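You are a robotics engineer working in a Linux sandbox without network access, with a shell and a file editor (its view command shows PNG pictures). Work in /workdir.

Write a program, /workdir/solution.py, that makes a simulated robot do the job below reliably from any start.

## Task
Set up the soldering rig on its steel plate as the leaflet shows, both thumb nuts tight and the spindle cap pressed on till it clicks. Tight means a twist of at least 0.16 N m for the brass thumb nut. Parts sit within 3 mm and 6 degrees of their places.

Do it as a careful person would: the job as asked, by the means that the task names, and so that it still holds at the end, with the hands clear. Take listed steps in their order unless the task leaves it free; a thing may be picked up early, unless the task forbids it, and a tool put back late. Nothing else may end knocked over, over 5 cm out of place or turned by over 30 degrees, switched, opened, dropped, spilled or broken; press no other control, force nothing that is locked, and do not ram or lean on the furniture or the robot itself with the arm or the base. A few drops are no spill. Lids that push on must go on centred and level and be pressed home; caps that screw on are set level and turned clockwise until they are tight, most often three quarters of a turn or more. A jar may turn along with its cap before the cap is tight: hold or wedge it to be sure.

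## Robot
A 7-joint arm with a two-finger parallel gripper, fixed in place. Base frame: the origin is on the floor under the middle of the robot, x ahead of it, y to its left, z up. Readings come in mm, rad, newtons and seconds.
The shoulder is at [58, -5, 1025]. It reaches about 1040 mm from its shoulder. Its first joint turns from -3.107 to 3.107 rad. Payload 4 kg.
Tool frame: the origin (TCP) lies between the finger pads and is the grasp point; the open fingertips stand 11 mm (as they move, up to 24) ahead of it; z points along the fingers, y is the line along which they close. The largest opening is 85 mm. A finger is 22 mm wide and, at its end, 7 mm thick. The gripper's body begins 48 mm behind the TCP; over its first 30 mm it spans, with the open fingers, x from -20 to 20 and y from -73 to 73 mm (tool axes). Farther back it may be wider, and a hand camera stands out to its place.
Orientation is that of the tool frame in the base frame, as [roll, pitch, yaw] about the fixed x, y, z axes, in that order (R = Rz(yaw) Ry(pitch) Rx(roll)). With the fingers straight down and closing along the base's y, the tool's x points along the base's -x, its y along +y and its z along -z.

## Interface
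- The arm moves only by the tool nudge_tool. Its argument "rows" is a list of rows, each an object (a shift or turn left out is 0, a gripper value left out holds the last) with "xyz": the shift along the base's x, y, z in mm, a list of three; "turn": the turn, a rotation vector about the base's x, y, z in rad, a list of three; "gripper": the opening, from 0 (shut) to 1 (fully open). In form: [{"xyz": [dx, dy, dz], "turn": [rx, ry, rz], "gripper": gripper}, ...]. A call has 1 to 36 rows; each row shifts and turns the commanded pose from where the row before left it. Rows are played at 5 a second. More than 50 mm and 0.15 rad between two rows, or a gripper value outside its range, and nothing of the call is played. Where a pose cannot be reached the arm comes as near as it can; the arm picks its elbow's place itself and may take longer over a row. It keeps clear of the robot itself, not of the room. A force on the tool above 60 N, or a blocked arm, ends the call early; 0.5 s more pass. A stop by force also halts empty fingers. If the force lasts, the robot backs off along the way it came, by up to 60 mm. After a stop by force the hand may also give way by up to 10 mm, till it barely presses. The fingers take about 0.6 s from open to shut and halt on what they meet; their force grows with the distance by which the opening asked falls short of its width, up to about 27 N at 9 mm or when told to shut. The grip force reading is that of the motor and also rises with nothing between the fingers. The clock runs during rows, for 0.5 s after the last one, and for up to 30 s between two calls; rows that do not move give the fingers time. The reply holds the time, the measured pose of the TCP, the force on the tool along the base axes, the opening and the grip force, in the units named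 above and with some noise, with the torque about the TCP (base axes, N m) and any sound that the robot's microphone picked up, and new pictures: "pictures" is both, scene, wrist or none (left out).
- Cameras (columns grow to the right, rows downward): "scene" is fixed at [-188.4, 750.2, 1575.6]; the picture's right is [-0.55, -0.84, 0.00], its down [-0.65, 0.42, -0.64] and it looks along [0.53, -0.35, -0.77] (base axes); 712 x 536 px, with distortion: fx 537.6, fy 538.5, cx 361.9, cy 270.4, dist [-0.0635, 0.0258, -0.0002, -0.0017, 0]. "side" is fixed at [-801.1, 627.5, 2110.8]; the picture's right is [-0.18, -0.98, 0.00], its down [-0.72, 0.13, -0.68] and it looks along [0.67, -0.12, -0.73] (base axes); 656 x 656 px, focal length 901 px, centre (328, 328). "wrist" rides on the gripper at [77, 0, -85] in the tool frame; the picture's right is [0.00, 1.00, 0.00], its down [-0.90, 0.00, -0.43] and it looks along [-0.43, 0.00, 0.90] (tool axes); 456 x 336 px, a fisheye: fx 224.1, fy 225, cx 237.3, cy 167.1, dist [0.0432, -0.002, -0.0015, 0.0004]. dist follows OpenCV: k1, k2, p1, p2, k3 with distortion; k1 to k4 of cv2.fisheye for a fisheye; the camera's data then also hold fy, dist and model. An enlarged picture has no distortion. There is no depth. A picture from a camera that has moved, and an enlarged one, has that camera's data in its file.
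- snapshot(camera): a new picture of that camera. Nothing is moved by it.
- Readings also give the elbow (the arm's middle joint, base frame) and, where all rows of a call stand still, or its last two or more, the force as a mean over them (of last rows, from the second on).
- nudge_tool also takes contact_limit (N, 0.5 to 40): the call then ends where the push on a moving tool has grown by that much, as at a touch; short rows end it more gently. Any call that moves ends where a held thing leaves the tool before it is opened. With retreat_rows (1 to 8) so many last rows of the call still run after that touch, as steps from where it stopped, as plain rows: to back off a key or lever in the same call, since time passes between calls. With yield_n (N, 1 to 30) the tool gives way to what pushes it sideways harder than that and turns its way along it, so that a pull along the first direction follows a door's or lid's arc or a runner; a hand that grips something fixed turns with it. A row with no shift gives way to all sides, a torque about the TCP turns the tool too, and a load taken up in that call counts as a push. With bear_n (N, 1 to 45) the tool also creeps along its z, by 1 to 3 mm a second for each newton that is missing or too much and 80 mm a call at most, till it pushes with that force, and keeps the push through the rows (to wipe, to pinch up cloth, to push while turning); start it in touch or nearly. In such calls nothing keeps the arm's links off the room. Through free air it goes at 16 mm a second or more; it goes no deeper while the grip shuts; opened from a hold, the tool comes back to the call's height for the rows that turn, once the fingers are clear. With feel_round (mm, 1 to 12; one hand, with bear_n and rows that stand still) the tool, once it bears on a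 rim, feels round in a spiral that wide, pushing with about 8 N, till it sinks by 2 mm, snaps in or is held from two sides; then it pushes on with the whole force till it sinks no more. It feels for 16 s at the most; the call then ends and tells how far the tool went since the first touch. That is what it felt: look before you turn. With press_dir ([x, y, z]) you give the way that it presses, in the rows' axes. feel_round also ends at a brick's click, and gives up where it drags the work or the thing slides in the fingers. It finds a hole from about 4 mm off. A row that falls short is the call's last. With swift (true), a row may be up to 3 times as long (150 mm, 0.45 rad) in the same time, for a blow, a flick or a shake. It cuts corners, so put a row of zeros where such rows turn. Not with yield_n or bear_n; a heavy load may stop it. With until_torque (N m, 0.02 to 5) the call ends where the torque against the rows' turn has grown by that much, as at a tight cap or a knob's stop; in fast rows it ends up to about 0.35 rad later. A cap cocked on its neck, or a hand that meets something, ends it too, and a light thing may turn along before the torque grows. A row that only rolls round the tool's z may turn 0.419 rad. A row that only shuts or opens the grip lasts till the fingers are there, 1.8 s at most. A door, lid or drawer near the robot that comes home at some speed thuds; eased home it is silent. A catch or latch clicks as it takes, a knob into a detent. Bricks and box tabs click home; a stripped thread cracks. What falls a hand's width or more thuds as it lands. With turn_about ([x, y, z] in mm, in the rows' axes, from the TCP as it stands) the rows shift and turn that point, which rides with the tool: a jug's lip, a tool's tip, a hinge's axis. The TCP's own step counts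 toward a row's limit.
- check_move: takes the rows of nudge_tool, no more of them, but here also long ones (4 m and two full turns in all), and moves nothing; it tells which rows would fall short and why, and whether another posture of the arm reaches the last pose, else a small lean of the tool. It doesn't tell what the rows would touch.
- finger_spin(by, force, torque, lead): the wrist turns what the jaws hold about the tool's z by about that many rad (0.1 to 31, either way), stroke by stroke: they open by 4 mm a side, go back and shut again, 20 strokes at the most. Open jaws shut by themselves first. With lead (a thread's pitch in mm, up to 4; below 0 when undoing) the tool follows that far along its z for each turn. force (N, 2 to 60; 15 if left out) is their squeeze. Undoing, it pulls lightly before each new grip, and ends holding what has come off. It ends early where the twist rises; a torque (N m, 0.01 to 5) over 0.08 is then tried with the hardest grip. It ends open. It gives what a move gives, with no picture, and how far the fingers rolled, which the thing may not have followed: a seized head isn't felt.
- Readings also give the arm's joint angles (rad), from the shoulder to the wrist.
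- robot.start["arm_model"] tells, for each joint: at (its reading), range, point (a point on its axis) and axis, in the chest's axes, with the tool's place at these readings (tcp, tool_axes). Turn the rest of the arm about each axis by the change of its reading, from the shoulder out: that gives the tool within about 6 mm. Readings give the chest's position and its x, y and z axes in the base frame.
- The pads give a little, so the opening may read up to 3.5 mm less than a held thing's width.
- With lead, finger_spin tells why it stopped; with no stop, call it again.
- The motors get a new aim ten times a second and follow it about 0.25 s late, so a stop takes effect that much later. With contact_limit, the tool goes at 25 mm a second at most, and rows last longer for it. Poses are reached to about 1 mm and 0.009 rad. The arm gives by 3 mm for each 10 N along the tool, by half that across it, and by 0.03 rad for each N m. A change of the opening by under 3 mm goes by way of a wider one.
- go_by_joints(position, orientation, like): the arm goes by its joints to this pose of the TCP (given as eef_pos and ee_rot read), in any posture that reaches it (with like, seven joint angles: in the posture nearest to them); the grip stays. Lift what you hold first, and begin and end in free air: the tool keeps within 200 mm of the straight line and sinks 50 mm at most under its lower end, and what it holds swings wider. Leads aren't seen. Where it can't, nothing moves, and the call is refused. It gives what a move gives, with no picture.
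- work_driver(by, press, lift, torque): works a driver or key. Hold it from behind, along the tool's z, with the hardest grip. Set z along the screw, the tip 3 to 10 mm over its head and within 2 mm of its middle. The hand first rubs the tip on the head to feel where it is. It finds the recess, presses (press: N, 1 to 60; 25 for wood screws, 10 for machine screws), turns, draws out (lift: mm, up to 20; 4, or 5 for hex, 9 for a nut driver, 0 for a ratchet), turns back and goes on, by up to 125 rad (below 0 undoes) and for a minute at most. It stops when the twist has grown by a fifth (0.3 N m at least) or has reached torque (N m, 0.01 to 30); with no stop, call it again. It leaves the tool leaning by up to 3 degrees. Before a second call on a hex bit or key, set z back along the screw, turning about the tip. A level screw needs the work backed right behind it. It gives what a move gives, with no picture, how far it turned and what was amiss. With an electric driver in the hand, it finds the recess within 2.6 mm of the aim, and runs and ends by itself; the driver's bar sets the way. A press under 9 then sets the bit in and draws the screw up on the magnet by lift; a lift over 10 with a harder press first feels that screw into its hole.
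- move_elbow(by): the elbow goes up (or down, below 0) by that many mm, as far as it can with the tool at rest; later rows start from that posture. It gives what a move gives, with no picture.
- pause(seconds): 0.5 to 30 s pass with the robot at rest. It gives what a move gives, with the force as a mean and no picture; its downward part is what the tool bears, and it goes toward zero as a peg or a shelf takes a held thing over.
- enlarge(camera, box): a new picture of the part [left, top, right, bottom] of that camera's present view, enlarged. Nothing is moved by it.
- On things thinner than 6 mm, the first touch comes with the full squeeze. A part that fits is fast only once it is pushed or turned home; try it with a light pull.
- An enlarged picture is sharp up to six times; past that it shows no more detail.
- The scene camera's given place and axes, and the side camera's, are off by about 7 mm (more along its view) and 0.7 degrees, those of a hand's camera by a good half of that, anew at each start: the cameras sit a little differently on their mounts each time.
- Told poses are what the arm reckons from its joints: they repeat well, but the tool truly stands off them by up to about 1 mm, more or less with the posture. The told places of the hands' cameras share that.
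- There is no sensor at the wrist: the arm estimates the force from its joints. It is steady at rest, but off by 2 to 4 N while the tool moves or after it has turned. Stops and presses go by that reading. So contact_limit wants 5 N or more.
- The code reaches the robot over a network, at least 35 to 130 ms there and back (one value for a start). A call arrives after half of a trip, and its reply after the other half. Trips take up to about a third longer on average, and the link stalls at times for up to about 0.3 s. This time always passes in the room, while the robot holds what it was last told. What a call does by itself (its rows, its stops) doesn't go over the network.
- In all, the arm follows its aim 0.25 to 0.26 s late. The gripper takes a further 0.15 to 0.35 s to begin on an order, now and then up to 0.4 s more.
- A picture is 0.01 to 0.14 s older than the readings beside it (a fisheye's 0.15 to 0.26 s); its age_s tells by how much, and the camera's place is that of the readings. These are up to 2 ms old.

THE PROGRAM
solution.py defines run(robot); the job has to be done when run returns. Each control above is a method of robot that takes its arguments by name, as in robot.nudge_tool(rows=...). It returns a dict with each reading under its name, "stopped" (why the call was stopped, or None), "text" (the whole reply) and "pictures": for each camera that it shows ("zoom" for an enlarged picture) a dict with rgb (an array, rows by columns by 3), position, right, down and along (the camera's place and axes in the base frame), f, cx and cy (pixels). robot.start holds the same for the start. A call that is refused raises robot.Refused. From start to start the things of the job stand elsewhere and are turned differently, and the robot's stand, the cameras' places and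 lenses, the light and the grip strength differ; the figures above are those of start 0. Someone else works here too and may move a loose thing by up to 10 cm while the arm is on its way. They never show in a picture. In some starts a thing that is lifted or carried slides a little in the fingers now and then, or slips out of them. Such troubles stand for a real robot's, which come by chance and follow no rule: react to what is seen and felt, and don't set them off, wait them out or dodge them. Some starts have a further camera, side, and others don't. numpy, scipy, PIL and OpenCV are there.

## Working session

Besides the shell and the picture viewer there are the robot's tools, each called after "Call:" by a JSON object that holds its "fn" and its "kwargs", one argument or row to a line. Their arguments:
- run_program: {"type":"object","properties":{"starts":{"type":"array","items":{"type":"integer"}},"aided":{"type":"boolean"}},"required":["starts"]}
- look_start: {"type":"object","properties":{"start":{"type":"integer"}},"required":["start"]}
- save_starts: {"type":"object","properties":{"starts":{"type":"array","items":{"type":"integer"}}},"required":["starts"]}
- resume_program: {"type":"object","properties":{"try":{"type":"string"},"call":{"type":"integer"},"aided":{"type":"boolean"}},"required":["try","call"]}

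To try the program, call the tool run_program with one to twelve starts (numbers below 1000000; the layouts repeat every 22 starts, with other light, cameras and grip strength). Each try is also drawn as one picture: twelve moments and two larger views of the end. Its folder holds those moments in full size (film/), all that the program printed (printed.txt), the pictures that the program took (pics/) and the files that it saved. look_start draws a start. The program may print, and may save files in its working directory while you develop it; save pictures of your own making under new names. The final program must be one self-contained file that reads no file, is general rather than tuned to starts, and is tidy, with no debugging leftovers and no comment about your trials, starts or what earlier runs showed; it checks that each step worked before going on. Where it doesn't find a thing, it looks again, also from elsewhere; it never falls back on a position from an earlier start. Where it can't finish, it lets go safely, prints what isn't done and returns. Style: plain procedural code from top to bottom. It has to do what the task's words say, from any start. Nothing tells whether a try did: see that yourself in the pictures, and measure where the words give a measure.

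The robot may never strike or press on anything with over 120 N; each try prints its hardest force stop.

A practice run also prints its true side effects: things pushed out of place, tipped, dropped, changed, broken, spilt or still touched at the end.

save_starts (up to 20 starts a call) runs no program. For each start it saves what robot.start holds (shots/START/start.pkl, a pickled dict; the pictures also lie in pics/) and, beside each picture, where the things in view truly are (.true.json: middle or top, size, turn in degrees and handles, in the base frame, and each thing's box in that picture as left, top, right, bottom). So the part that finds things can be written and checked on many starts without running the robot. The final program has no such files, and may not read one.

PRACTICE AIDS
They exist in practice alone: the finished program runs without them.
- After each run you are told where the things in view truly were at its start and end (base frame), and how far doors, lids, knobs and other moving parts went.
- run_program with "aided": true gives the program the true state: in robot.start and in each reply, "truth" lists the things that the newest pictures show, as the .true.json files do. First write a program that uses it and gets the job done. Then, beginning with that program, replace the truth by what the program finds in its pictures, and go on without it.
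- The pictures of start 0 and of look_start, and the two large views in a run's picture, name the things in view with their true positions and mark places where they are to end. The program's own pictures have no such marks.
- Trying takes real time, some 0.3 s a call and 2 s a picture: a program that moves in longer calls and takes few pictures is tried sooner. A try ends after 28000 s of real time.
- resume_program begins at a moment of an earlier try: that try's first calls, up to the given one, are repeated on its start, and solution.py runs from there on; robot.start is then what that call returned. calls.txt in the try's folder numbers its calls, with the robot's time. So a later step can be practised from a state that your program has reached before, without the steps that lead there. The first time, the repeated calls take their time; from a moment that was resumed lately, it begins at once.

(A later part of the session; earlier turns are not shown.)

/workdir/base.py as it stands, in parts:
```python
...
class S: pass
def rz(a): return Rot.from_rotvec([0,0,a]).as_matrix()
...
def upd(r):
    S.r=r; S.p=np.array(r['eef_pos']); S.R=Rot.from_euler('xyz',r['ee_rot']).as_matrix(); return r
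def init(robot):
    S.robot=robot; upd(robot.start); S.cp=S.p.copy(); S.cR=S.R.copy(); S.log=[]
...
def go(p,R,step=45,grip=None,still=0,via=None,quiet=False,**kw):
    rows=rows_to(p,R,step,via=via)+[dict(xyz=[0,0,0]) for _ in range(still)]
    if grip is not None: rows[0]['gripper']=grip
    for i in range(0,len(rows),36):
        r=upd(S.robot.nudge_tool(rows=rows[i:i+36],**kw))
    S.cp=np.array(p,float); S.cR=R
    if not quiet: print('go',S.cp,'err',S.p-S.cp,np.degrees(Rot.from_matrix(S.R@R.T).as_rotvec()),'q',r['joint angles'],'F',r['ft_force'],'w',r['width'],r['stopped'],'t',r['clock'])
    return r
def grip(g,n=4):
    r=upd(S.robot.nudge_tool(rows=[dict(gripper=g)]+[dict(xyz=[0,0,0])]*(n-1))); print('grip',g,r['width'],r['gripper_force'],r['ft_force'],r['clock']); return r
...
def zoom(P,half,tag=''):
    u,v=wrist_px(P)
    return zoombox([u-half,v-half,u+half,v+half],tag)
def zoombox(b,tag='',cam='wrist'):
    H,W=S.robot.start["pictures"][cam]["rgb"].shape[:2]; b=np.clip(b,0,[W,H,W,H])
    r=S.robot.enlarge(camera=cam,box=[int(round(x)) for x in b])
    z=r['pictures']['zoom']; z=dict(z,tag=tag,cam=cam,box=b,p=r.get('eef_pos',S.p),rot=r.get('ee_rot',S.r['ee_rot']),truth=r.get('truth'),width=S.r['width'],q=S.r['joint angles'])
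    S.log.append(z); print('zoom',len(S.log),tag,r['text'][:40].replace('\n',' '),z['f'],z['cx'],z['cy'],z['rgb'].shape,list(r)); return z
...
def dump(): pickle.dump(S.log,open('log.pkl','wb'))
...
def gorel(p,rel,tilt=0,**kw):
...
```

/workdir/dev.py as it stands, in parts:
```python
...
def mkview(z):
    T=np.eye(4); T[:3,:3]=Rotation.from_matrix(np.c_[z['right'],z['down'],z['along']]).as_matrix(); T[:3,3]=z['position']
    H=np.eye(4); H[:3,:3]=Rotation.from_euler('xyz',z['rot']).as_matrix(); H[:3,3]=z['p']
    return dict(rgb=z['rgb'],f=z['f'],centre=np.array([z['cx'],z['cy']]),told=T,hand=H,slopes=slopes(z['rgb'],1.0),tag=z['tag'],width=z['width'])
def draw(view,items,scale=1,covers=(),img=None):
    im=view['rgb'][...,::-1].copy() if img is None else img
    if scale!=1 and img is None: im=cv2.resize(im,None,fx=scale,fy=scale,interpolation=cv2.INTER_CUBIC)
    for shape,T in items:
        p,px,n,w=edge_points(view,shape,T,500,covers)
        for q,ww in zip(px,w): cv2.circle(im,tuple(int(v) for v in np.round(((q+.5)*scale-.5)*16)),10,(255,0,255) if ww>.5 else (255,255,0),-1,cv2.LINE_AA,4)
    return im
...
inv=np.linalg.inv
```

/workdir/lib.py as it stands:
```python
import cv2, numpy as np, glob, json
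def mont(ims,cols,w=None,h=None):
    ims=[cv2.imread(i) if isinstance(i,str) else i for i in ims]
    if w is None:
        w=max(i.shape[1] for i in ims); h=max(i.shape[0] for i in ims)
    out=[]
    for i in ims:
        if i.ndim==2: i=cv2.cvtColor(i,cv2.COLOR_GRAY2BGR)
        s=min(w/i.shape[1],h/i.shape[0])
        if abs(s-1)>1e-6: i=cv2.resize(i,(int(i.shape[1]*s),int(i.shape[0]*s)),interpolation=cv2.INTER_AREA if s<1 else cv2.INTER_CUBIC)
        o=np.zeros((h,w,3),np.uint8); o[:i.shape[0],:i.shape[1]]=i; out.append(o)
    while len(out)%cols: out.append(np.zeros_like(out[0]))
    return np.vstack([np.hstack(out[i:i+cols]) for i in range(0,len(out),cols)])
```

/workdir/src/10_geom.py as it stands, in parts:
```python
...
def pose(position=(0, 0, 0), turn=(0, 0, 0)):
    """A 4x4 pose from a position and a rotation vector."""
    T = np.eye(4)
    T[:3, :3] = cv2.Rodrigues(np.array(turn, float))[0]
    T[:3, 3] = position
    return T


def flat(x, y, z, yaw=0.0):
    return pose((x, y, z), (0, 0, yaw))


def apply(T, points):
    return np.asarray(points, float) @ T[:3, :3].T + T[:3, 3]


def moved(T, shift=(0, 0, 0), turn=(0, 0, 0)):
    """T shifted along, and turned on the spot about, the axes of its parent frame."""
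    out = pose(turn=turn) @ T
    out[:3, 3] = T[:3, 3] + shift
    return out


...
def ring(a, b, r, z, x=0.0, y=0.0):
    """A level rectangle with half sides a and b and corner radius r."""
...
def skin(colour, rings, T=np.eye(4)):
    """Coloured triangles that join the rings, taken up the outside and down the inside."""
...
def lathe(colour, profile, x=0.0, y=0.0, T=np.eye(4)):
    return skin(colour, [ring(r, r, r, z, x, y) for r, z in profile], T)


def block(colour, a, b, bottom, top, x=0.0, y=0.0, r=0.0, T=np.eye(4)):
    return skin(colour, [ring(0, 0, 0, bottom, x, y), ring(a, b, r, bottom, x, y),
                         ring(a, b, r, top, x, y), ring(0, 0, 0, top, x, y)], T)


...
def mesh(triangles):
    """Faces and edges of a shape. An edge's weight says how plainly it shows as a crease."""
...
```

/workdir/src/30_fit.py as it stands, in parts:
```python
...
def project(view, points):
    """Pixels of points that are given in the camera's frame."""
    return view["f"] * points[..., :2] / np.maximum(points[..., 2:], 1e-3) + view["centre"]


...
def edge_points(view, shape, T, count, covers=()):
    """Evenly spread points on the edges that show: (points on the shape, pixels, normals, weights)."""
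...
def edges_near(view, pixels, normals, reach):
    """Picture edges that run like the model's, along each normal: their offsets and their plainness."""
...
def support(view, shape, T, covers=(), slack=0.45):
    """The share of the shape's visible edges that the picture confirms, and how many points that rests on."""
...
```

View /workdir/pics/a.png

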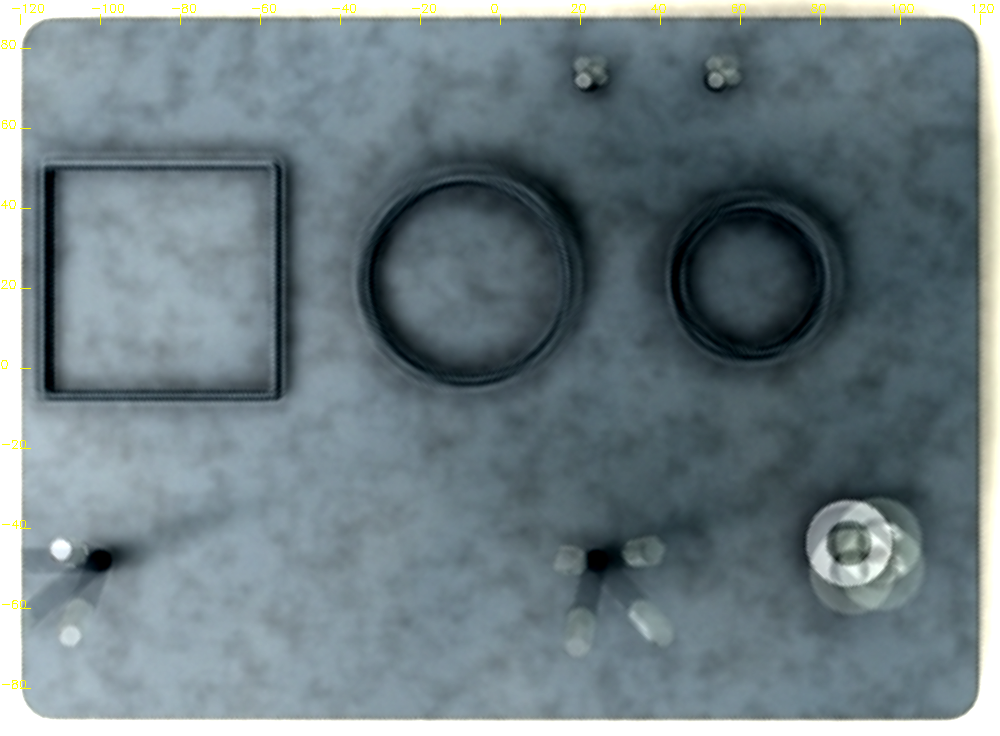

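```bash
cd /workdir; cat >> dev.py <<'E'
def fitdims(views,build,dims,P0,mount=None,blurs=(3,2,1.2,.7,.4,.25,.2),ps=(2,2,.3,.001,.001,.03),vs=.5,count=900,ms=1e-4,quiet=False):
    """dims: name->(value,sigma)."""
    names=list(dims); d0=np.array([dims[k][0] for k in names],float); ds=np.array([dims[k][1] for k in names],float)
    mount=np.zeros(6) if mount is None else mount; nd=len(names); nv=len(views)
    spread=np.r_[ds,ps,np.array([5,5,5,.01,.01,.01])*ms,np.tile([vs]*3+[vs*.002]*3,nv)]; x=np.zeros(len(spread)); K=np.diag(1/spread**2)
    def place(x,i):
        m=mount+x[nd+6:nd+12]; e=x[nd+12+6*i:nd+18+6*i]
        return inv(moved(views[i]['told'],e[:3],e[3:])@pose(m[:3],m[3:]))@moved(P0,x[nd:nd+3],x[nd+3:nd+6])
    mk=lambda d:mesh(build(**dict(zip(names,d))))
    for blur in blurs:
        sh=mk(d0+x[:nd]); D=[]
        for j in range(nd):
            d=d0+x[:nd]; d[j]+=0.01; s2=mk(d); assert s2['ends'].shape==sh['ends'].shape,names[j]; D.append((s2['ends']-sh['ends'])/.01)
        M=[]
        for i,v in enumerate(views):
            T=place(x,i); pts,px,nr,w=edge_points(v,sh,T,count)
            if len(pts)<8: continue
            a=sh['ends'][:,0]; ab=sh['ends'][:,1]-a
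            t=np.clip(((pts[:,None]-a)*ab).sum(2)/(ab**2).sum(1),0,1); k=np.linalg.norm(a+t[...,None]*ab-pts[:,None],axis=2).argmin(1); t=t[np.arange(len(k)),k][:,None]
            J=np.zeros((len(pts),len(x)))
            for j in range(nd): J[:,j]=((project(v,apply(T,pts+.01*(D[j][k,0]*(1-t)+D[j][k,1]*t)))-px)*nr).sum(1)/.01
            for j in list(range(nd,nd+12))+list(range(nd+12+6*i,nd+18+6*i)):
                s=np.zeros(len(x)); s[j]=max(spread[j]*1e-3,1e-7); J[:,j]=((project(v,apply(place(x+s,i),pts))-px)*nr).sum(1)/s[j]
            width=max(blur*v['f']/np.median(apply(T,pts)[:,2]),.7)
            M.append((*edges_near(v,px,nr,3*width),J,w,width))
        ch=np.zeros(len(x))
        for _ in range(8):
            A,b=K.copy(),-K@x
            for o,pl,J,w,width in M:
                pull=pl*np.exp(-.5*((o-(J@ch)[:,None])/width)**2); tot=pull.sum(1)+1e-9; tr=w*tot/(tot+.3)/(1+width**2)
                A+=J.T@(tr[:,None]*J); b+=J.T@(tr*(pull*o).sum(1)/tot)
            ch=np.linalg.solve(A,b)
        x=x+ch
    sh=mk(d0+x[:nd])
    if not quiet:
        print(' '.join(f'{k}={v:.2f}' for k,v in zip(names,d0+x[:nd])))
        print('  pose',x[nd:nd+3],np.degrees(x[nd+3:nd+6]),'view shifts',np.abs(x[nd+12:].reshape(-1,6)[:,:3]).max(0),'support',np.array([support(v,sh,place(x,i))[0] for i,v in enumerate(views)]))
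    return sh,[place(x,i) for i in range(nv)],mount+x[nd+6:nd+12]
E
cat > m1.py <<'E'
from dev import *
L=pickle.load(open('runs/006_start8/log.pkl','rb')); V=[mkview(z) for z in L]
def plate(t,sx1,sx2,sy,sr,sh,st,sc,bx,by,br,bh,bi,bc,fx,fy,fo,fi,fh,r1x,r1y,r1o,r1i,r1h,r2x,r2y,r2o,r2i,r2h,p1,p2,py,pr,ph,pt,cr):
    m=block('steel',120,88,0,t,r=cr)
    for x in (sx1,sx2): m+=lathe('grey',[(sr,t),(sr,sh-sc),(st,sh),(0,sh)],x,sy)
    m+=lathe('grey',[(br,t),(br,bh),(bc,bh),(bi,bh-1),(bi,t)],bx,by)
    m+=skin('steel',[ring(fo,fo,0,t,fx,fy),ring(fo,fo,0,fh,fx,fy),ring(fi,fi,0,fh,fx,fy),ring(fi,fi,0,t,fx,fy)])
    m+=lathe('steel',[(r1o,t),(r1o,r1h),(r1i,r1h),(r1i,t)],r1x,r1y)+lathe('steel',[(r2o,t),(r2o,r2h),(r2i,r2h),(r2i,t)],r2x,r2y)
    for x in (p1,p2): m+=lathe('grey',[(pr,t),(pr,ph-1.5),(pt,ph),(0,ph)],x,py)
    return m
d=dict(t=8,sx1=-100,sx2=24,sy=-48,sr=3,sh=51,st=2,sc=2,bx=92,by=-46,br=10,bh=22,bi=4.2,bc=5.2,fx=-84,fy=22,fo=30.5,fi=28,fh=12,r1x=-8,r1y=22,r1o=27,r1i=24,r1h=13,r2x=62,r2y=22,r2o=21,r2i=18,r2h=13,p1=22,p2=55,py=73,pr=3,ph=15,pt=2,cr=8)
P0=flat(392.5,341,740,np.radians(-46.8))
sh,Ts,m=fitdims(V[:8],plate,{k:(v,1.) for k,v in d.items()},P0,mount=np.array([-5.6,1.4,-5.2,0,.0035,.004]),ms=1,blurs=(1.5,1.2,1,.7,.5,.4,.3,.2))
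print(m[:3],np.degrees(m[3:])); np.save('mount8.npy',m)
cv2.imwrite('pics/a.png',mont([draw(V[i],[(sh,Ts[i])],2) for i in (1,3)],2))
E
time python3 m1.py
```

```text
Traceback (most recent call last):
  File "/workdir/m1.py", line 13, in <module>
    sh,Ts,m=fitdims(V[:8],plate,{k:(v,1.) for k,v in d.items()},P0,mount=np.array([-5.6,1.4,-5.2,0,.0035,.004]),ms=1,blurs=(1.5,1.2,1,.7,.5,.4,.3,.2))
            ~~~~~~~^^^^^^^^^^^^^^^^^^^^^^^^^^^^^^^^^^^^^^^^^^^^^^^^^^^^^^^^^^^^^^^^^^^^^^^^^^^^^^^^^^^^^^^^^^^^^^^^^^^^^^^^^^^^^^^^^^^^^^^^^^^^^^^^^^^
  File "/workdir/dev.py", line 34, in fitdims
    d=d0+x[:nd]; d[j]+=0.01; s2=mk(d); assert s2['ends'].shape==sh['ends'].shape,names[j]; D.append((s2['ends']-sh['ends'])/.01)
                                              ^^^^^^^^^^^^^^^^^^^^^^^^^^^^^^^^^^
AssertionError: fo

real	0m16.874s
user	0m12.841s
sys	0m4.930s
```

View /workdir/pics/a.png

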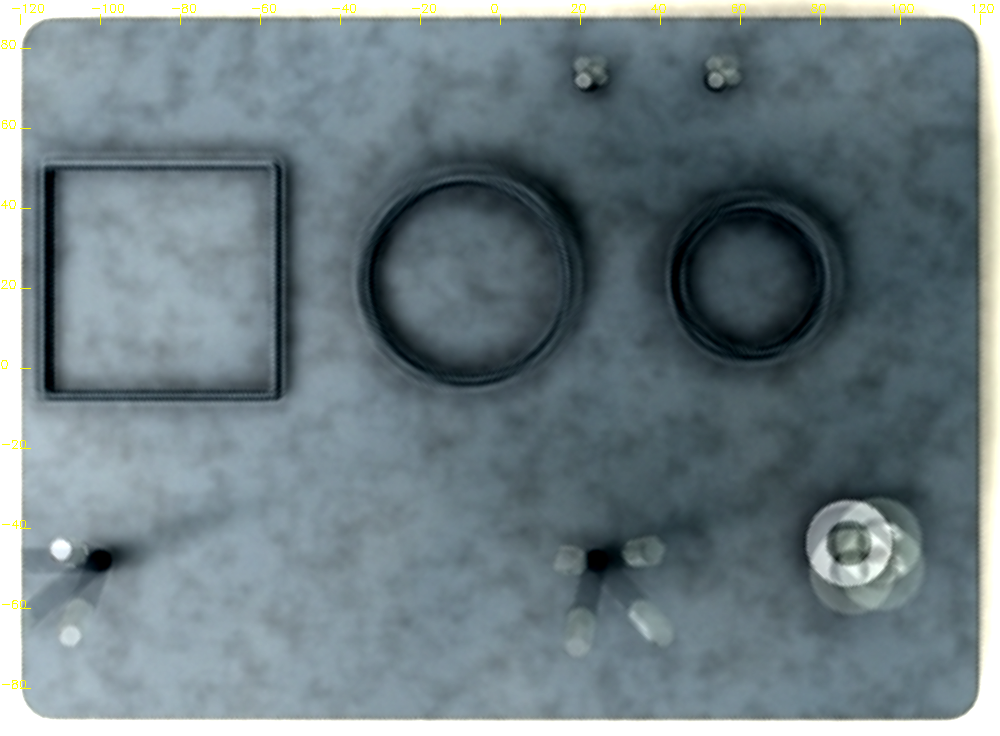

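```bash
cd /workdir; python3 - <<'E'
s=open('dev.py').read()
s=s.replace("""        sh=mk(d0+x[:nd]); D=[]
""","""        sh=mk(d0+x[:nd]); D=[]
        from scipy.spatial import cKDTree
        raw=lambda d:np.array([t for t,_ in build(**dict(zip(names,d)))]).reshape(-1,3)
        r0=raw(d0+x[:nd]); idx=cKDTree(r0).query(sh['ends'])[1]
""").replace("s2=mk(d); assert s2['ends'].shape==sh['ends'].shape,names[j]; D.append((s2['ends']-sh['ends'])/.01)","D.append((raw(d)-r0)[idx]/.01)")
open('dev.py','w').write(s)
E
time python3 m1.py
```

```text
t=9.75 sx1=-100.05 sx2=23.92 sy=-48.03 sr=2.94 sh=50.46 st=2.02 sc=2.49 bx=88.22 by=-46.35 br=8.09 bh=22.90 bi=7.26 bc=7.28 fx=-84.10 fy=21.76 fo=30.18 fi=27.26 fh=9.96 r1x=-8.26 r1y=22.46 r1o=25.09 r1i=25.80 r1h=10.20 r2x=61.12 r2y=21.57 r2o=17.65 r2i=17.94 r2h=13.79 p1=21.29 p2=53.61 py=72.06 pr=2.24 ph=16.88 pt=2.12 cr=8.62
  pose [ 0.17  0.18 -0.01] [-0.03  0.05  0.  ] view shifts [0.29 0.34 0.36] support [0.75 0.63 0.75 0.69 0.8  0.65 0.76 0.67]
[-5.61  1.81 -6.74] [-0.06  0.19  0.22]
real	0m15.420s
user	0m11.884s
sys	0m4.815s
```

```bash
cd /workdir; python3 - <<'E'
import pickle, numpy as np
L=pickle.load(open('runs/006_start8/log.pkl','rb'))
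for z in L[::2]: print(z['tag'][:12],np.round(z['q'],2))
print(z['q'])
for i in (1,8,16):
    m=pickle.load(open(f'shots/{i}/start.pkl','rb'))['arm_model']; print(m['at'],m['point'],m['axis'],m['tcp'])
E
cat > m2.py <<'E'
from dev import *
# leaflet: triangulate from scene + side of several starts by SIFT, report plane
sift=cv2.SIFT_create()
out=[]
for i in range(20):
    s=pickle.load(open(f'shots/{i}/start.pkl','rb')); p=s['pictures']['side']
    print(i,p['position'],p['along'],p['f'], np.round(p['position']+p['along']*(740-p['position'][2])/p['along'][2]), np.round((lambda p:p['position']+p['along']*(740-p['position'][2])/p['along'][2])(s['pictures']['scene'])))
E
python3 m2.py
```

```text
plate [ 0.8   0.53  0.01  1.62 -0.    1.    2.36]
plate [ 1.08  0.55  0.44  1.63 -0.26  1.02  1.02]
plate [ 1.34  0.64  0.88  1.64 -0.54  1.12 -0.3 ]
plate [ 1.5   0.82  1.26  1.64 -0.81  1.3  -1.64]
green carrie [ 1.8   0.72  1.29  2.18 -0.89  0.95 -1.43]
green carrie [ 1.16  0.36  0.43  2.28 -0.29  0.55  1.16]
blue repair  [ 1.17  0.74 -0.16  1.49  0.14  0.92  2.28]
blue repair  [ 1.75  0.74  0.68  1.65 -0.55  0.95 -0.36]
red toe clam [ 2.05  0.88  1.04  1.63 -0.83  1.12 -1.72]
red toe clam [ 1.56  0.62  0.25  1.74 -0.21  0.81  1.01]
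black spacer [ 1.26  1.   -0.14  0.94  0.13  1.2   2.32]
black spacer [ 1.62  0.95  0.56  1.16 -0.5   1.16 -0.51]
red toe clam [ 1.92  0.76  0.94  1.78 -0.73  0.99 -1.74]
red toe clam [ 1.31  0.54  0.06  1.88 -0.05  0.72  0.88]
reel spindle [ 1.07  0.91 -0.33  1.13  0.29  1.15  2.21]
reel spindle [ 1.51  0.82  0.44  1.33 -0.36  1.07 -0.55]
blue solder  [ 1.03  1.07  0.87  1.02 -0.76  1.34 -1.98]
blue solder  [ 0.75  0.88  0.23  1.19 -0.2   1.09  0.94]
square steel [ 0.96  1.02 -0.22  0.93  0.2   1.21  2.28]
square steel [ 1.31  0.94  0.47  1.14 -0.42  1.14 -0.56]
yellow tip s [ 1.48  1.17  0.78  0.71 -0.71  1.44 -2.12]
yellow tip s [ 1.29  1.    0.21  0.94 -0.19  1.22  0.91]
brass wool t [ 0.38  0.43  0.15  2.13 -0.12  0.59  2.55]
brass wool t [ 1.15  0.55  1.07  2.26 -0.75  0.74  0.  ]
shut flux ja [ 1.01  1.09  1.24  1.36 -1.02  1.39 -1.71]
shut flux ja [ 0.75  0.79  0.63  1.49 -0.52  1.02  1.23]
grey iron cr [ 0.48  1.03  0.22  0.85 -0.2   1.28  2.48]
grey iron cr [ 0.81  1.04  0.85  1.08 -0.74  1.31 -0.39]
cordless iro [ 0.78  0.95  1.2   1.73 -0.96  1.18 -1.57]
cordless iro [ 0.33  0.61  0.45  1.84 -0.36  0.77  1.18]
brass thumb  [ 1.26  0.87 -0.38  1.29  0.34  1.04  2.15]
brass thumb  [ 1.76  0.79  0.43  1.46 -0.36  0.97 -0.54]
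spindle cap [ 1.04  0.79  1.03  1.86 -0.82  0.99 -1.63]
spindle cap [ 0.43  0.53  0.17  1.96 -0.14  0.66  0.98]
fing [ 0.19  0.5  -0.27  1.89  0.19  0.78  2.16]
fing [ 0.19  0.5  -0.27  1.89  0.19  0.78  2.16]
fing [ 0.19  0.5  -0.27  1.89  0.19  0.78  2.16]
[0.194, 0.499, -0.272, 1.89, 0.187, 0.775, 2.161]
[0.8957, 0.5037, 0.02635, 1.37113, -0.01204, 1.26589, 2.26963] [[60.0, 0.0, -128.4], [64.2, -3.4, 0.0], [132.6, 71.9, 184.2], [191.2, 155.3, 368.4], [314.8, 311.2, 306.0], [379.9, 388.5, 274.3], [380.1, 388.6, 106.8]] [[0.0, 0.0, 1.0], [-0.7807, 0.6249, 0.0], [-0.3017, -0.3768, -0.8758], [-0.766, 0.6428, -0.0127], [-0.6163, -0.7285, 0.2992], [-0.7637, 0.6456, -0.0012], [-0.0016, 0.0001, 1.0]] [380.3, 388.6, -35.2]
[0.87179, 0.26896, -0.00157, 1.51739, 0.00087, 1.35542, 2.26875] [[60.0, 0.0, -128.4], [64.1, -3.5, 0.0], [105.0, 35.2, 202.8], [136.1, 82.1, 405.6], [261.9, 242.3, 361.1], [328.2, 321.8, 338.4], [328.1, 321.8, 170.9]] [[0.0, 0.0, 1.0], [-0.7655, 0.6434, 0.0], [-0.171, -0.2035, -0.964], [-0.7666, 0.6422, 0.0004], [-0.6272, -0.7489, 0.2139], [-0.7667, 0.642, -0.0003], [-0.0002, 0.0003, 1.0]] [328.1, 321.8, 28.9]
[-2.46667, -0.69551, -1.43466, 1.57778, -0.68871, 1.653, -2.13663] [[60.0, 0.0, -128.4], [56.6, 4.2, 0.0], [157.9, 93.4, 161.5], [267.5, 180.0, 319.0], [383.1, 7.0, 331.9], [439.9, -82.1, 340.6], [439.7, -82.1, 173.1]] [[0.0, 0.0, 1.0], [0.6248, -0.7808, 0.0], [-0.5003, -0.4004, -0.7677], [0.6787, 0.3693, -0.6349], [-0.5341, 0.8414, -0.0816], [0.8443, 0.5358, -0.0019], [0.0019, 0.0005, 1.0]] [439.4, -82.1, 31.1]
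0 [-801.1  627.5 2110.8] [ 0.67 -0.12 -0.73] 901.2 [465. 400. 740.] [390. 374. 740.]
1 [-744.2  545.9 2162. ] [ 0.62 -0.15 -0.77] 901.2 [399. 278. 740.] [485. 368. 740.]
2 [-849.5  731.3 1906.3] [ 0.76 -0.2  -0.62] 901.2 [582. 356. 740.] [526. 370. 740.]
3 [-799.9  426.4 2227. ] [ 0.59 -0.06 -0.81] 901.2 [290. 324. 740.] [272. 323. 740.]
4 [-204.3 1176.1 1832. ] [ 0.38 -0.55 -0.74] 901.2 [358. 364. 740.] [360. 477. 740.]
5 [-843.1  716.1 2047.2] [ 0.68 -0.17 -0.71] 901.2 [412. 411. 740.] [389. 460. 740.]
6 [-791.4  660.5 2041.6] [ 0.68 -0.14 -0.72] 901.2 [453. 400. 740.] [313. 356. 740.]
7 [-956.2  697.5 1936.6] [ 0.75 -0.15 -0.64] 901.2 [437. 416. 740.] [424. 512. 740.]
8 [-854.6  944.4 1805.5] [ 0.72 -0.35 -0.6 ] 901.2 [436. 315. 740.] [380. 360. 740.]
9 [-819.4  826.9 2003.5] [ 0.68 -0.27 -0.68] 901.2 [433. 332. 740.] [402. 384. 740.]
10 [-870.4  963.9 1933.7] [ 0.68 -0.36 -0.64] 901.2 [386. 302. 740.] [330. 327. 740.]
11 [-1124.    687.7  1769.5] [ 0.82 -0.14 -0.55] 901.2 [421. 425. 740.] [298. 369. 740.]
12 [-1060.1   444.8  1874. ] [ 0.78 -0.04 -0.63] 901.2 [336. 376. 740.] [303. 382. 740.]
13 [  27.5 1027.2 1397.6] [ 0.3  -0.7  -0.65] 643.0 [336. 316. 740.] [415. 327. 740.]
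14 [ 260.1  950.3 1626.2] [ 0.13 -0.57 -0.81] 742.3 [399. 327. 740.] [401. 290. 740.]
15 [-981.6  480.5 1871.3] [ 0.78 -0.01 -0.63] 901.2 [420. 456. 740.] [344. 435. 740.]
16 [-425.6  917.4 1981.4] [ 0.58 -0.47 -0.67] 901.2 [643.  43. 740.] [644.  52. 740.]
17 [-464.1  575.2 2247.4] [ 0.52 -0.13 -0.84] 901.2 [475. 334. 740.] [505. 306. 740.]
18 [-378.9  538.3 1855.6] [ 0.59 -0.18 -0.79] 877.3 [463. 287. 740.] [377. 252. 740.]
19 [  84.2 1209.  1900.9] [ 0.12 -0.58 -0.81] 810.2 [263. 381. 740.] [274. 435. 740.]
```

```bash
cd /workdir; cat > truth.py <<'E'
import json, glob, numpy as np
def truth(i):
    T={}
    for f in glob.glob(f'/workdir/shots/{i}/pics/*.true.json'):
        for t in json.load(open(f))['things']: T[(t['name'],tuple(t['centre']))]=t
    return list(T.values())
E
python3 - <<'E'
from truth import *
np.set_printoptions(precision=0, suppress=True, linewidth=200)
D={}
for i in range(20):
    T=truth(i); p=[t for t in T if t['name']=='steel base plate'][0]; a=np.radians(-90 if i==16 else -45)
    R=np.array([[np.cos(a),np.sin(a)],[-np.sin(a),np.cos(a)]])
    for t in T: D.setdefault(t['name'],[]).append(R@(np.array(t['centre'][:2])-p['centre'][:2]))
    D.setdefault('robot',[]).append(R@(np.array([58,-5])-p['centre'][:2]))
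    far=[(t['name'].split()[-1],round(np.hypot(t['centre'][0]-58,t['centre'][1]+5)),round((t['yaw']-np.degrees(np.arctan2(t['centre'][1]+5,t['centre'][0]-58))+90)%180-90)) for t in T if np.hypot(t['centre'][0]-58,t['centre'][1]+5)>720]
    print(i,far)
for k,v in D.items(): v=np.array(v); print(k,v.min(0),v.max(0))
E
```

```text
0 [('spacer', 737, -24), ('dish', 741, -33), ('cradle', 774, 46)]
1 [('dish', 763, -78), ('jar', 735, 79)]
2 [('dish', 791, 78), ('sponge', 870, -10), ('tin', 845, -54), ('cradle', 817, -66)]
3 []
4 [('spacer', 727, -64), ('dish', 729, 78), ('sponge', 899, -15), ('nut', 741, 88)]
5 [('spacer', 725, 11), ('spindle', 730, -41), ('sponge', 785, 55)]
6 [('sponge', 733, -29), ('jar', 776, 79)]
7 [('spacer', 801, 86), ('spindle', 794, -1), ('dish', 740, -45), ('sponge', 918, 25)]
8 []
9 [('dish', 732, 77), ('sponge', 757, -62), ('cradle', 745, 82)]
10 [('spindle', 772, 40), ('cradle', 766, 31)]
11 [('spacer', 766, -33)]
12 [('dish', 759, -33)]
13 [('sponge', 795, -16)]
14 [('spacer', 735, -42), ('dish', 722, 54), ('cradle', 744, 61)]
15 [('spindle', 759, -23), ('sponge', 879, 32), ('tin', 733, 8)]
16 [('sponge', 801, 59)]
17 [('spacer', 723, 59), ('spindle', 781, 68), ('dish', 735, -75), ('sponge', 760, -47), ('tin', 822, -8), ('iron', 737, -65)]
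18 [('dish', 741, 27), ('cradle', 836, 32)]
19 [('spacer', 750, -51), ('spindle', 843, -31), ('sponge', 852, 73), ('tin', 730, -65), ('cradle', 759, -20), ('nut', 735, -20)]
steel base plate [0. 0.] [0. 0.]
green carrier plate [ -63. -204.] [  36. -140.]
blue repair board [-288.  -50.] [-202.   13.]
black spacer [-425. -249.] [-12. 173.]
red toe clamp [-327. -112.] [-169.  -45.]
reel spindle [-422. -223.] [-32. 231.]
blue solder spool [-168. -209.] [354. 137.]
square steel dish [-354. -154.] [ 67. 177.]
yellow tip sponge [-360. -167.] [-119.  279.]
brass wool tin [ 133. -188.] [373. 194.]
shut flux jar [-231. -123.] [392. 243.]
grey iron cradle [  20. -146.] [370. 272.]
cordless iron [ 177. -221.] [332.  74.]
brass thumb nut [-424. -209.] [197. 148.]
robot [ -59. -704.] [ 177. -458.]
```

```bash
cd /workdir; cat > exp.py <<'E'
def camtcp(z):
    R=np.c_[z['right'],z['down'],z['along']]@np.array([[0,1,0],[-.9022,0,-.4312],[-.4312,0,.9022]])
    return z['position']-R@[77,0,-85]
def scene_zoom(P,tag,cam='scene'):
    c=S.robot.start['pictures'][cam]; d=np.array(P)-c['position']; z=d@c['along']
    u,v=c['cx']+c['f']*(d@c['right'])/z,c['cy']+c['f']*(d@c['down'])/z
    zoombox([u-59,v-45,u+59,v+45],tag,cam)
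def nud(rows,**kw):
    r=upd(S.robot.nudge_tool(rows=rows,**kw)); print('  ',S.p,r['ee_rot'],'F',r['ft_force'],r['ft_torque'],r['stopped'],r['clock']); return r
def run(robot):
    init(robot); S.psi=0
    c=np.array([392.5,341,748]); Rp=rz(np.radians(-46.8))
    for P,t in (([242,558,760],'spindle'),([104,558,750],'nut'),([430,150,750],'cap'),([642,269,755],'cradle'),(c+Rp@[60,-46,10],'bush')): scene_zoom(P,t)
    gorel(c+[0,0,100],-135)
    print('settle')
    for k in range(5):
        r=upd(robot.pause(seconds=0.5)); print('  ',S.p,r['ee_rot'],r['ft_force'])
    for k in range(2):
        z=zoom(c,60,'x'); print('   camtcp',camtcp(z))
    print('corrections')
    for d in ([.3,0,0],[.3,0,0],[-.3,0,0],[-.3,0,0],[0,1,0],[0,-1,0],[0,0,-.5],[0,0,-20],[0,0,20]):
        print(d); nud([dict(xyz=d)]); r=upd(robot.pause(seconds=0.5)); print('  ',S.p,r['ee_rot'])
    S.cp=S.cp+[0,0,-.5]
    for k,f in enumerate(([24,-48,20],[92,-46,10],[62,22,3],[38,73,3],[-8,22,3],[-84,22,3],[-100,-48,20])):
        P=c+Rp@f
        for rel in ((-60,-180,-300) if k%2==0 else (-300,-180,-60)):
            gorel(np.r_[P[:2],835],rel,still=3,quiet=True); zoom(P,60 if k in(4,5) else 46,'feat%d'%k)
    # touch plate and table with shut fingers
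    for P,top in ((c+Rp@[-40,-40,0],748),(np.array([470,110,740]),740)):
        go(np.r_[S.cp[:2],860],S.cR,quiet=True)
        gorel(np.r_[P[:2],860],-180,grip=0); go(np.r_[P[:2],top+32],S.cR,still=3)
        zoom(S.p+[0,0,-24],45,'touch')
        print('touch',top)
        nud([dict(xyz=[0,0,-1])]*14,contact_limit=6); nud([dict(xyz=[0,0,0])]*3)
        zoom(S.p+[0,0,-24],45,'touch')
        for k in range(3): nud([dict(xyz=[0,0,-1])]+[dict(xyz=[0,0,0])]*3)
        for k in range(7): nud([dict(xyz=[0,0,1])]+[dict(xyz=[0,0,0])]*3)
        S.cp=S.p.copy()
    go(np.r_[S.cp[:2],860],S.cR,quiet=True)
    for g in (1,0.7,0.5,0.3,0.15,0):
        grip(g); zoom(S.p+[0,0,-8],max(42,105*g),f'fing')
    r=robot.snapshot(camera='scene'); scene_zoom(S.p+[0,0,60],'hand'); scene_zoom(S.p+[0,0,60],'hand','side')
    dump()
    print(' '*2500)
E
cat base.py exp.py > solution.py
```

```text
(no output)
```

Call:
{"fn": "run_program", "kwargs": {
  "starts": [8]
}}

```text
start 8: the program ran to its end; ended at 153 s after 124 calls; force stops 0; side effects: none; picture: runs/007_start8/film.png
truly, at the start (base frame, mm): steel base plate middle [392.0, 341.0, 765.0], turned -47.0 degrees; green carrier plate middle [261.0, 248.0, 758.0], turned -50.0 degrees; blue repair board middle [196.0, 493.0, 758.0], turned -47.0 degrees; black spacer middle [246.0, 687.0, 749.0], turned -51.0 degrees; red toe clamp middle [124.0, 479.0, 757.0], turned -47.0 degrees; black spacer middle [201.0, 612.0, 749.0], turned 62.0 degrees; red toe clamp middle [174.0, 426.0, 757.0], turned -47.0 degrees; reel spindle middle [242.0, 558.0, 767.0], turned -164.0 degrees; blue solder spool middle [545.0, 382.0, 754.0], turned 120.0 degrees; square steel dish middle [362.0, 553.0, 746.0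], turned -50.0 degrees; yellow tip sponge middle [278.0, 629.0, 749.0], turned 122.0 degrees; brass wool tin middle [373.0, 104.0, 755.0], turned 16.0 degrees; shut flux jar middle [561.0, 227.0, 760.0], turned -22.0 degrees; grey iron cradle middle [642.0, 269.0, 757.0], turned -31.0 degrees; cordless iron middle [518.0, 31.0, 749.0], turned 13.0 degrees; brass thumb nut middle [104.0, 558.0, 746.0], turned 173.0 degrees
truly, at the end (base frame, mm): steel base plate middle [392.0, 341.0, 765.0], turned -47.0 degrees; green carrier plate middle [261.0, 248.0, 758.0], turned -50.0 degrees; blue repair board middle [196.0, 493.0, 758.0], turned -47.0 degrees; black spacer middle [246.0, 687.0, 749.0], turned -51.0 degrees; red toe clamp middle [124.0, 479.0, 757.0], turned -47.0 degrees; black spacer middle [201.0, 612.0, 749.0], turned 62.0 degrees; red toe clamp middle [174.0, 426.0, 757.0], turned -47.0 degrees; reel spindle middle [242.0, 558.0, 767.0], turned -164.0 degrees; blue solder spool middle [545.0, 382.0, 754.0], turned 120.0 degrees; square steel dish middle [362.0, 553.0, 746.0], turned -50.0 degrees; yellow tip sponge middle [278.0, 629.0, 749.0], turned 122.0 degrees; brass wool tin middle [373.0, 104.0, 755.0], turned 16.0 degrees; shut flux jar middle [561.0, 227.0, 760.0], turned -22.0 degrees; grey iron cradle middle [642.0, 269.0, 757.0], turned -31.0 degrees; cordless iron middle [518.0, 31.0, 749.0], turned 13.0 degrees; brass thumb nut middle [104.0, 558.0, 746.0], turned 173.0 degrees
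```

```bash
cd /workdir; d=$(ls -d runs/*|tail -1); echo $d; grep -v "^zoom" $d/printed.txt | cut -c1-150 ; python3 -c "
from lib import *
f=sorted(glob.glob('$d/pics/*zoom.png'));print(len(f))
cv2.imwrite('pics/a.png',mont(f[:5]+f[-2:-1],3,600,450))
"
```

```text
runs/007_start8
go [392.5 341.  848. ] err [ 0.6 -0.4  0.2] [-0.29  0.2  -0.1 ] q [0.99, 0.628, 0.3, 1.691, -0.229, 0.864, 0.993] F [0.4, 1.3, 2.7] w 85.3 None t 4.0
settle
   [393.1 340.6 848.6] [-3.14, 0.004, 1.59] [0.3, 1.1, 1.9]
   [393.1 340.6 848.6] [-3.138, 0.004, 1.59] [0.3, 1.1, 1.9]
   [393.1 340.6 848.6] [-3.138, 0.004, 1.59] [0.0, 1.1, 2.0]
   [393.1 340.6 848.6] [-3.138, 0.004, 1.59] [0.2, 1.2, 1.5]
   [393.1 340.6 848.6] [-3.138, 0.004, 1.59] [0.1, 1.1, 2.0]
   camtcp [393.44 341.22 847.57]
   camtcp [393.44 341.22 847.57]
corrections
[0.3, 0, 0]
   [393.1 340.6 848.6] [-3.138, 0.004, 1.59] F [0.1, 1.0, 1.7] [-0.15, 0.01, -0.01] None 9.9
   [393.1 340.6 848.6] [-3.138, 0.004, 1.59]
[0.3, 0, 0]
   [393.1 340.6 848.6] [-3.138, 0.004, 1.59] F [-0.2, 0.8, 1.8] [-0.11, -0.06, -0.02] None 11.7
   [393.1 340.6 848.6] [-3.138, 0.004, 1.59]
[-0.3, 0, 0]
   [393.1 340.6 848.6] [-3.138, 0.004, 1.59] F [-0.6, 0.8, 1.5] [-0.1, -0.1, -0.04] None 13.5
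   [393.1 340.6 848.6] [-3.138, 0.004, 1.59]
[-0.3, 0, 0]
   [393.1 340.6 848.6] [-3.138, 0.004, 1.59] F [-0.6, 0.7, 1.2] [-0.08, -0.11, -0.05] None 15.3
   [393.1 340.6 848.6] [-3.138, 0.004, 1.59]
[0, 1, 0]
   [392.8 341.8 848.7] [-3.138, 0.004, 1.59] F [0.8, 1.3, 1.2] [-0.21, 0.06, -0.05] None 17.0
   [392.8 341.7 848.8] [-3.138, 0.004, 1.59]
[0, -1, 0]
   [392.9 340.7 848.6] [-3.138, 0.004, 1.59] F [0.4, 1.5, 0.5] [-0.17, 0.09, -0.07] None 18.8
   [392.9 340.7 848.7] [-3.138, 0.004, 1.59]
[0, 0, -0.5]
   [392.9 340.7 848.6] [-3.138, 0.004, 1.59] F [-0.1, 1.2, 0.9] [-0.1, 0.0, -0.06] None 20.6
   [392.9 340.7 848.7] [-3.138, 0.004, 1.59]
[0, 0, -20]
   [393.2 340.9 828.1] [-3.138, 0.004, 1.59] F [0.6, 0.9, 1.9] [-0.03, 0.14, 0.06] None 22.3
   [393.  340.8 828.5] [-3.14, 0.004, 1.59]
[0, 0, 20]
   [393.1 341.1 847.8] [-3.142, 0.0, 1.588] F [0.4, 1.8, 1.0] [-0.15, 0.05, -0.03] None 24.1
   [392.7 340.7 848. ] [-3.142, 0.0, 1.588]
go [335.96 342.78 860.  ] err [0.84 0.42 0.6 ] [-0.07  0.1   0.26] q [1.292, 0.581, 0.593, 1.815, -0.41, 0.873, 0.396] F [-0.3, 2.6, 2.2] w 0.0 None t
go [335.96 342.78 780.  ] err [ 1.04 -0.48  0.4 ] [-0.24  0.07  0.03] q [1.21, 0.721, 0.48, 1.878, -0.511, 0.668, 0.475] F [0.0, 2.8, 2.4] w 0.0 None 
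touch 748
   [337.3 343.5 774.9] [3.14, 0.004, 0.897] F [0.0, 0.0, 1.5] [0.02, -0.04, 0.05] stopped in row 10: the force on the tool changed by as much as was a
   [337.4 343.6 774.9] [3.14, 0.004, 0.897] F [0.3, 0.3, 0.6] [-0.01, -0.04, 0.02] None 105.5
   [336.9 343.6 774.9] [3.14, 0.002, 0.899] F [1.4, 1.2, 2.6] [0.08, -0.05, -0.01] None 106.9
   [336.9 343.6 774.8] [3.14, 0.002, 0.899] F [0.3, -0.5, 5.5] [0.09, -0.1, 0.0] None 108.2
   [336.9 343.6 774.8] [3.14, 0.002, 0.897] F [0.1, -0.9, 7.7] [0.06, -0.04, 0.01] None 109.6
   [336.9 343.6 774.8] [3.14, 0.002, 0.897] F [0.5, -0.6, 5.3] [0.11, -0.03, 0.0] None 110.9
   [336.9 343.6 774.9] [3.14, 0.002, 0.897] F [0.8, 0.2, 2.9] [0.07, -0.03, 0.0] None 112.2
   [336.8 343.5 774.9] [3.14, 0.004, 0.897] F [0.3, -0.7, -0.8] [0.15, 0.05, 0.0] None 113.6
   [336.9 343.7 776. ] [3.14, 0.004, 0.897] F [0.6, -0.4, -0.3] [0.11, 0.07, -0.09] None 114.9
   [336.6 343.7 777.2] [3.14, 0.004, 0.897] F [1.0, -0.7, -0.4] [0.13, 0.15, -0.13] None 116.2
   [336.8 343.7 777.9] [3.14, 0.004, 0.897] F [1.0, -1.1, -1.7] [0.18, 0.18, -0.11] None 117.6
   [336.9 343.7 778.9] [3.14, 0.004, 0.897] F [1.0, 0.0, -1.0] [-0.04, 0.12, -0.09] None 118.9
go [470. 110. 860.] err [-0.3 -0.5 -0.4] [ 0.17  0.17 -0.3 ] q [0.756, 0.585, 0.731, 1.878, -0.506, 0.876, 0.496] F [-0.7, -0.2, -1.4] w 0.0 None t 12
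go [470. 110. 772.] err [ 0.  -0.3  0.4] [-0.03 -0.01 -0.18] q [0.663, 0.744, 0.6, 1.946, -0.672, 0.661, 0.634] F [0.6, 0.0, -0.9] w 0.0 None t 123.1
touch 740
   [470.1 109.8 764. ] [3.141, 0.0, 0.269] F [-0.7, -0.7, 1.0] [-0.02, -0.06, 0.12] stopped in row 12: the force on the tool changed by as much as was
   [470.  109.9 764. ] [3.141, 0.0, 0.269] F [-0.9, -0.5, 0.4] [-0.03, -0.11, 0.12] None 127.3
   [470.  109.9 764. ] [3.141, 0.0, 0.269] F [-1.5, -1.2, 3.2] [0.07, -0.12, 0.1] None 128.7
   [470.  109.9 763.9] [-3.14, 0.0, 0.269] F [-2.4, -1.1, 5.5] [0.03, -0.15, 0.09] None 130.0
   [470.  109.8 763.9] [-3.14, 0.0, 0.269] F [-2.5, -1.5, 8.3] [0.06, -0.05, 0.08] None 131.3
   [470.  109.9 763.9] [-3.14, 0.0, 0.269] F [-1.7, -0.9, 5.9] [0.01, -0.02, 0.04] None 132.7
   [470.  109.9 764. ] [3.141, 0.0, 0.269] F [-1.2, -1.3, 3.7] [0.08, -0.05, 0.04] None 134.0
   [470.  109.8 764. ] [3.141, 0.0, 0.269] F [-0.8, -1.5, 1.3] [0.11, -0.09, 0.03] None 135.3
   [470. 110. 765.] [3.141, 0.0, 0.269] F [-1.1, -1.0, 0.6] [0.05, -0.08, -0.01] None 136.7
   [469.9 109.9 765.8] [3.141, 0.0, 0.269] F [-1.1, -1.0, 0.0] [0.0, -0.06, -0.01] None 138.0
   [469.9 109.7 767. ] [3.141, 0.0, 0.269] F [-0.5, -1.0, -1.0] [0.01, -0.04, -0.09] None 139.3
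   [470.1 109.7 768. ] [3.141, 0.0, 0.269] F [0.4, -0.6, 1.0] [-0.04, 0.09, -0.08] None 140.7
grip 1 85.3 0.0 [-0.7, -0.3, -0.3] 144.0
grip 0.7 59.2 0.0 [-0.9, -0.3, 0.1] 145.9
grip 0.5 42.4 0.2 [-0.7, -0.7, 0.2] 147.7
grip 0.3 25.2 0.0 [-0.6, -0.3, 0.3] 149.5
grip 0.15 12.4 0.2 [-0.6, -0.4, 0.6] 151.1
grip 0 0.0 24.8 [-0.3, -0.3, 0.3] 152.9
                                                                                                                                                      
40
```

View /workdir/pics/a.png

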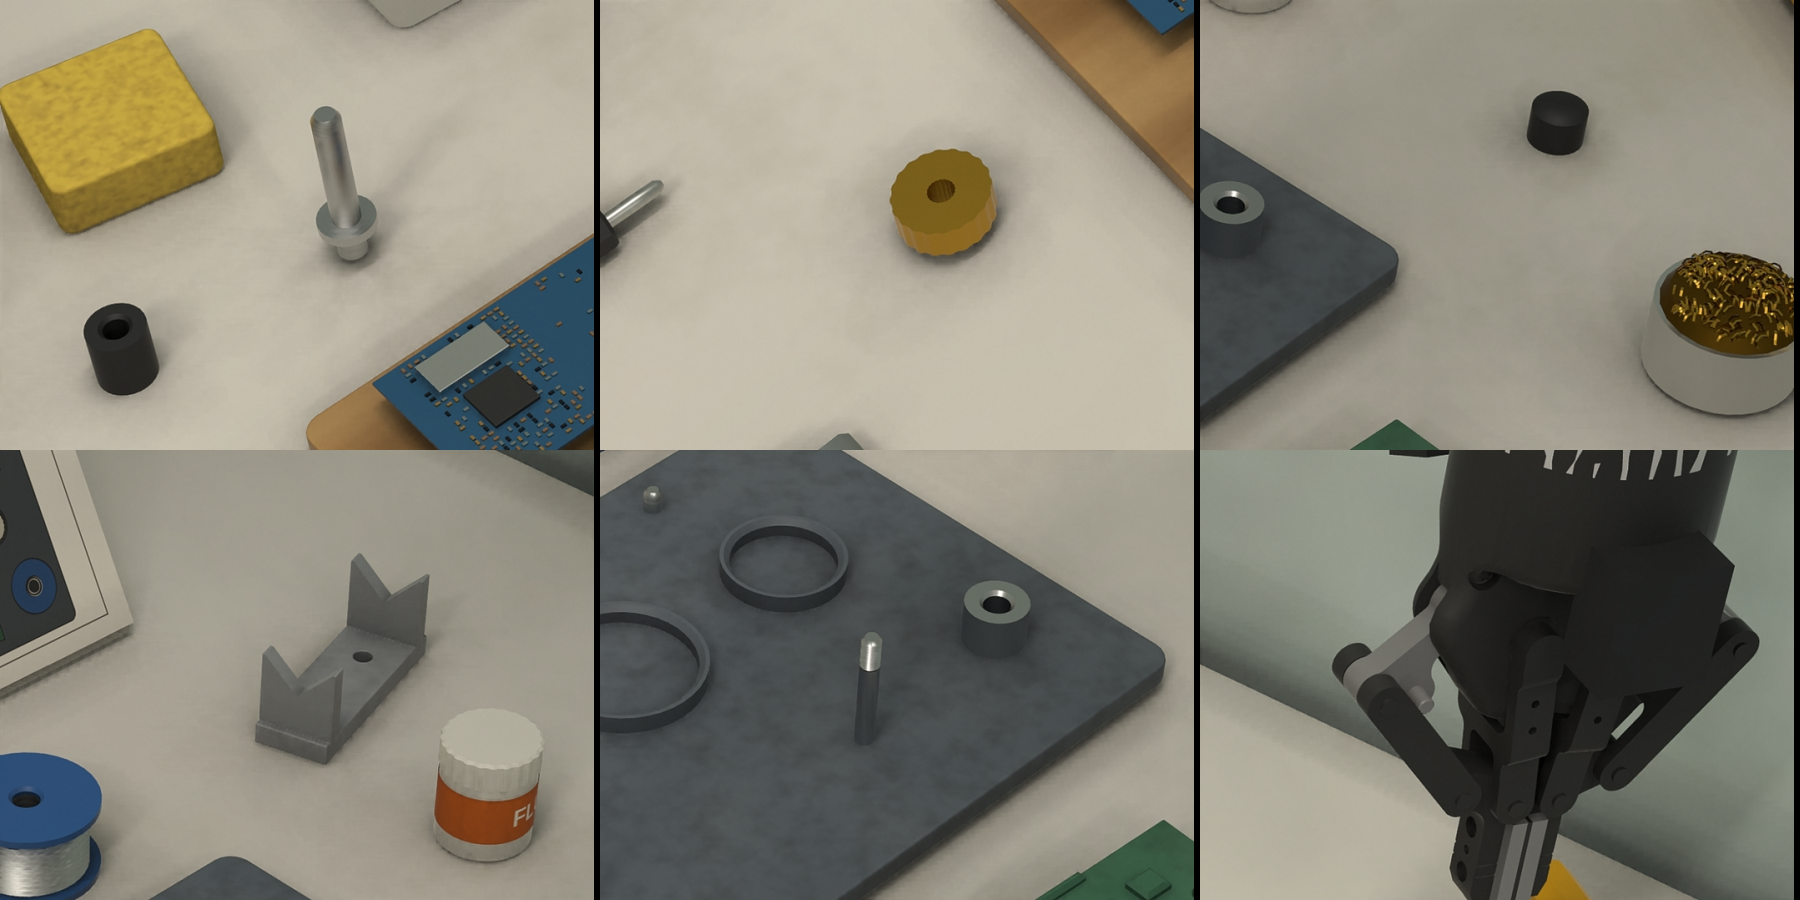

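```bash
cd /workdir; python3 -c "
from lib import *
f=sorted(glob.glob('runs/007_start8/pics/*zoom.png'))
cv2.imwrite('pics/b.png',np.clip(mont([f[i] for i in (7,8,10,11,13,16,19,22)],4)*1.6,0,255).astype('u1'))
"
```

```text
(no output)
```

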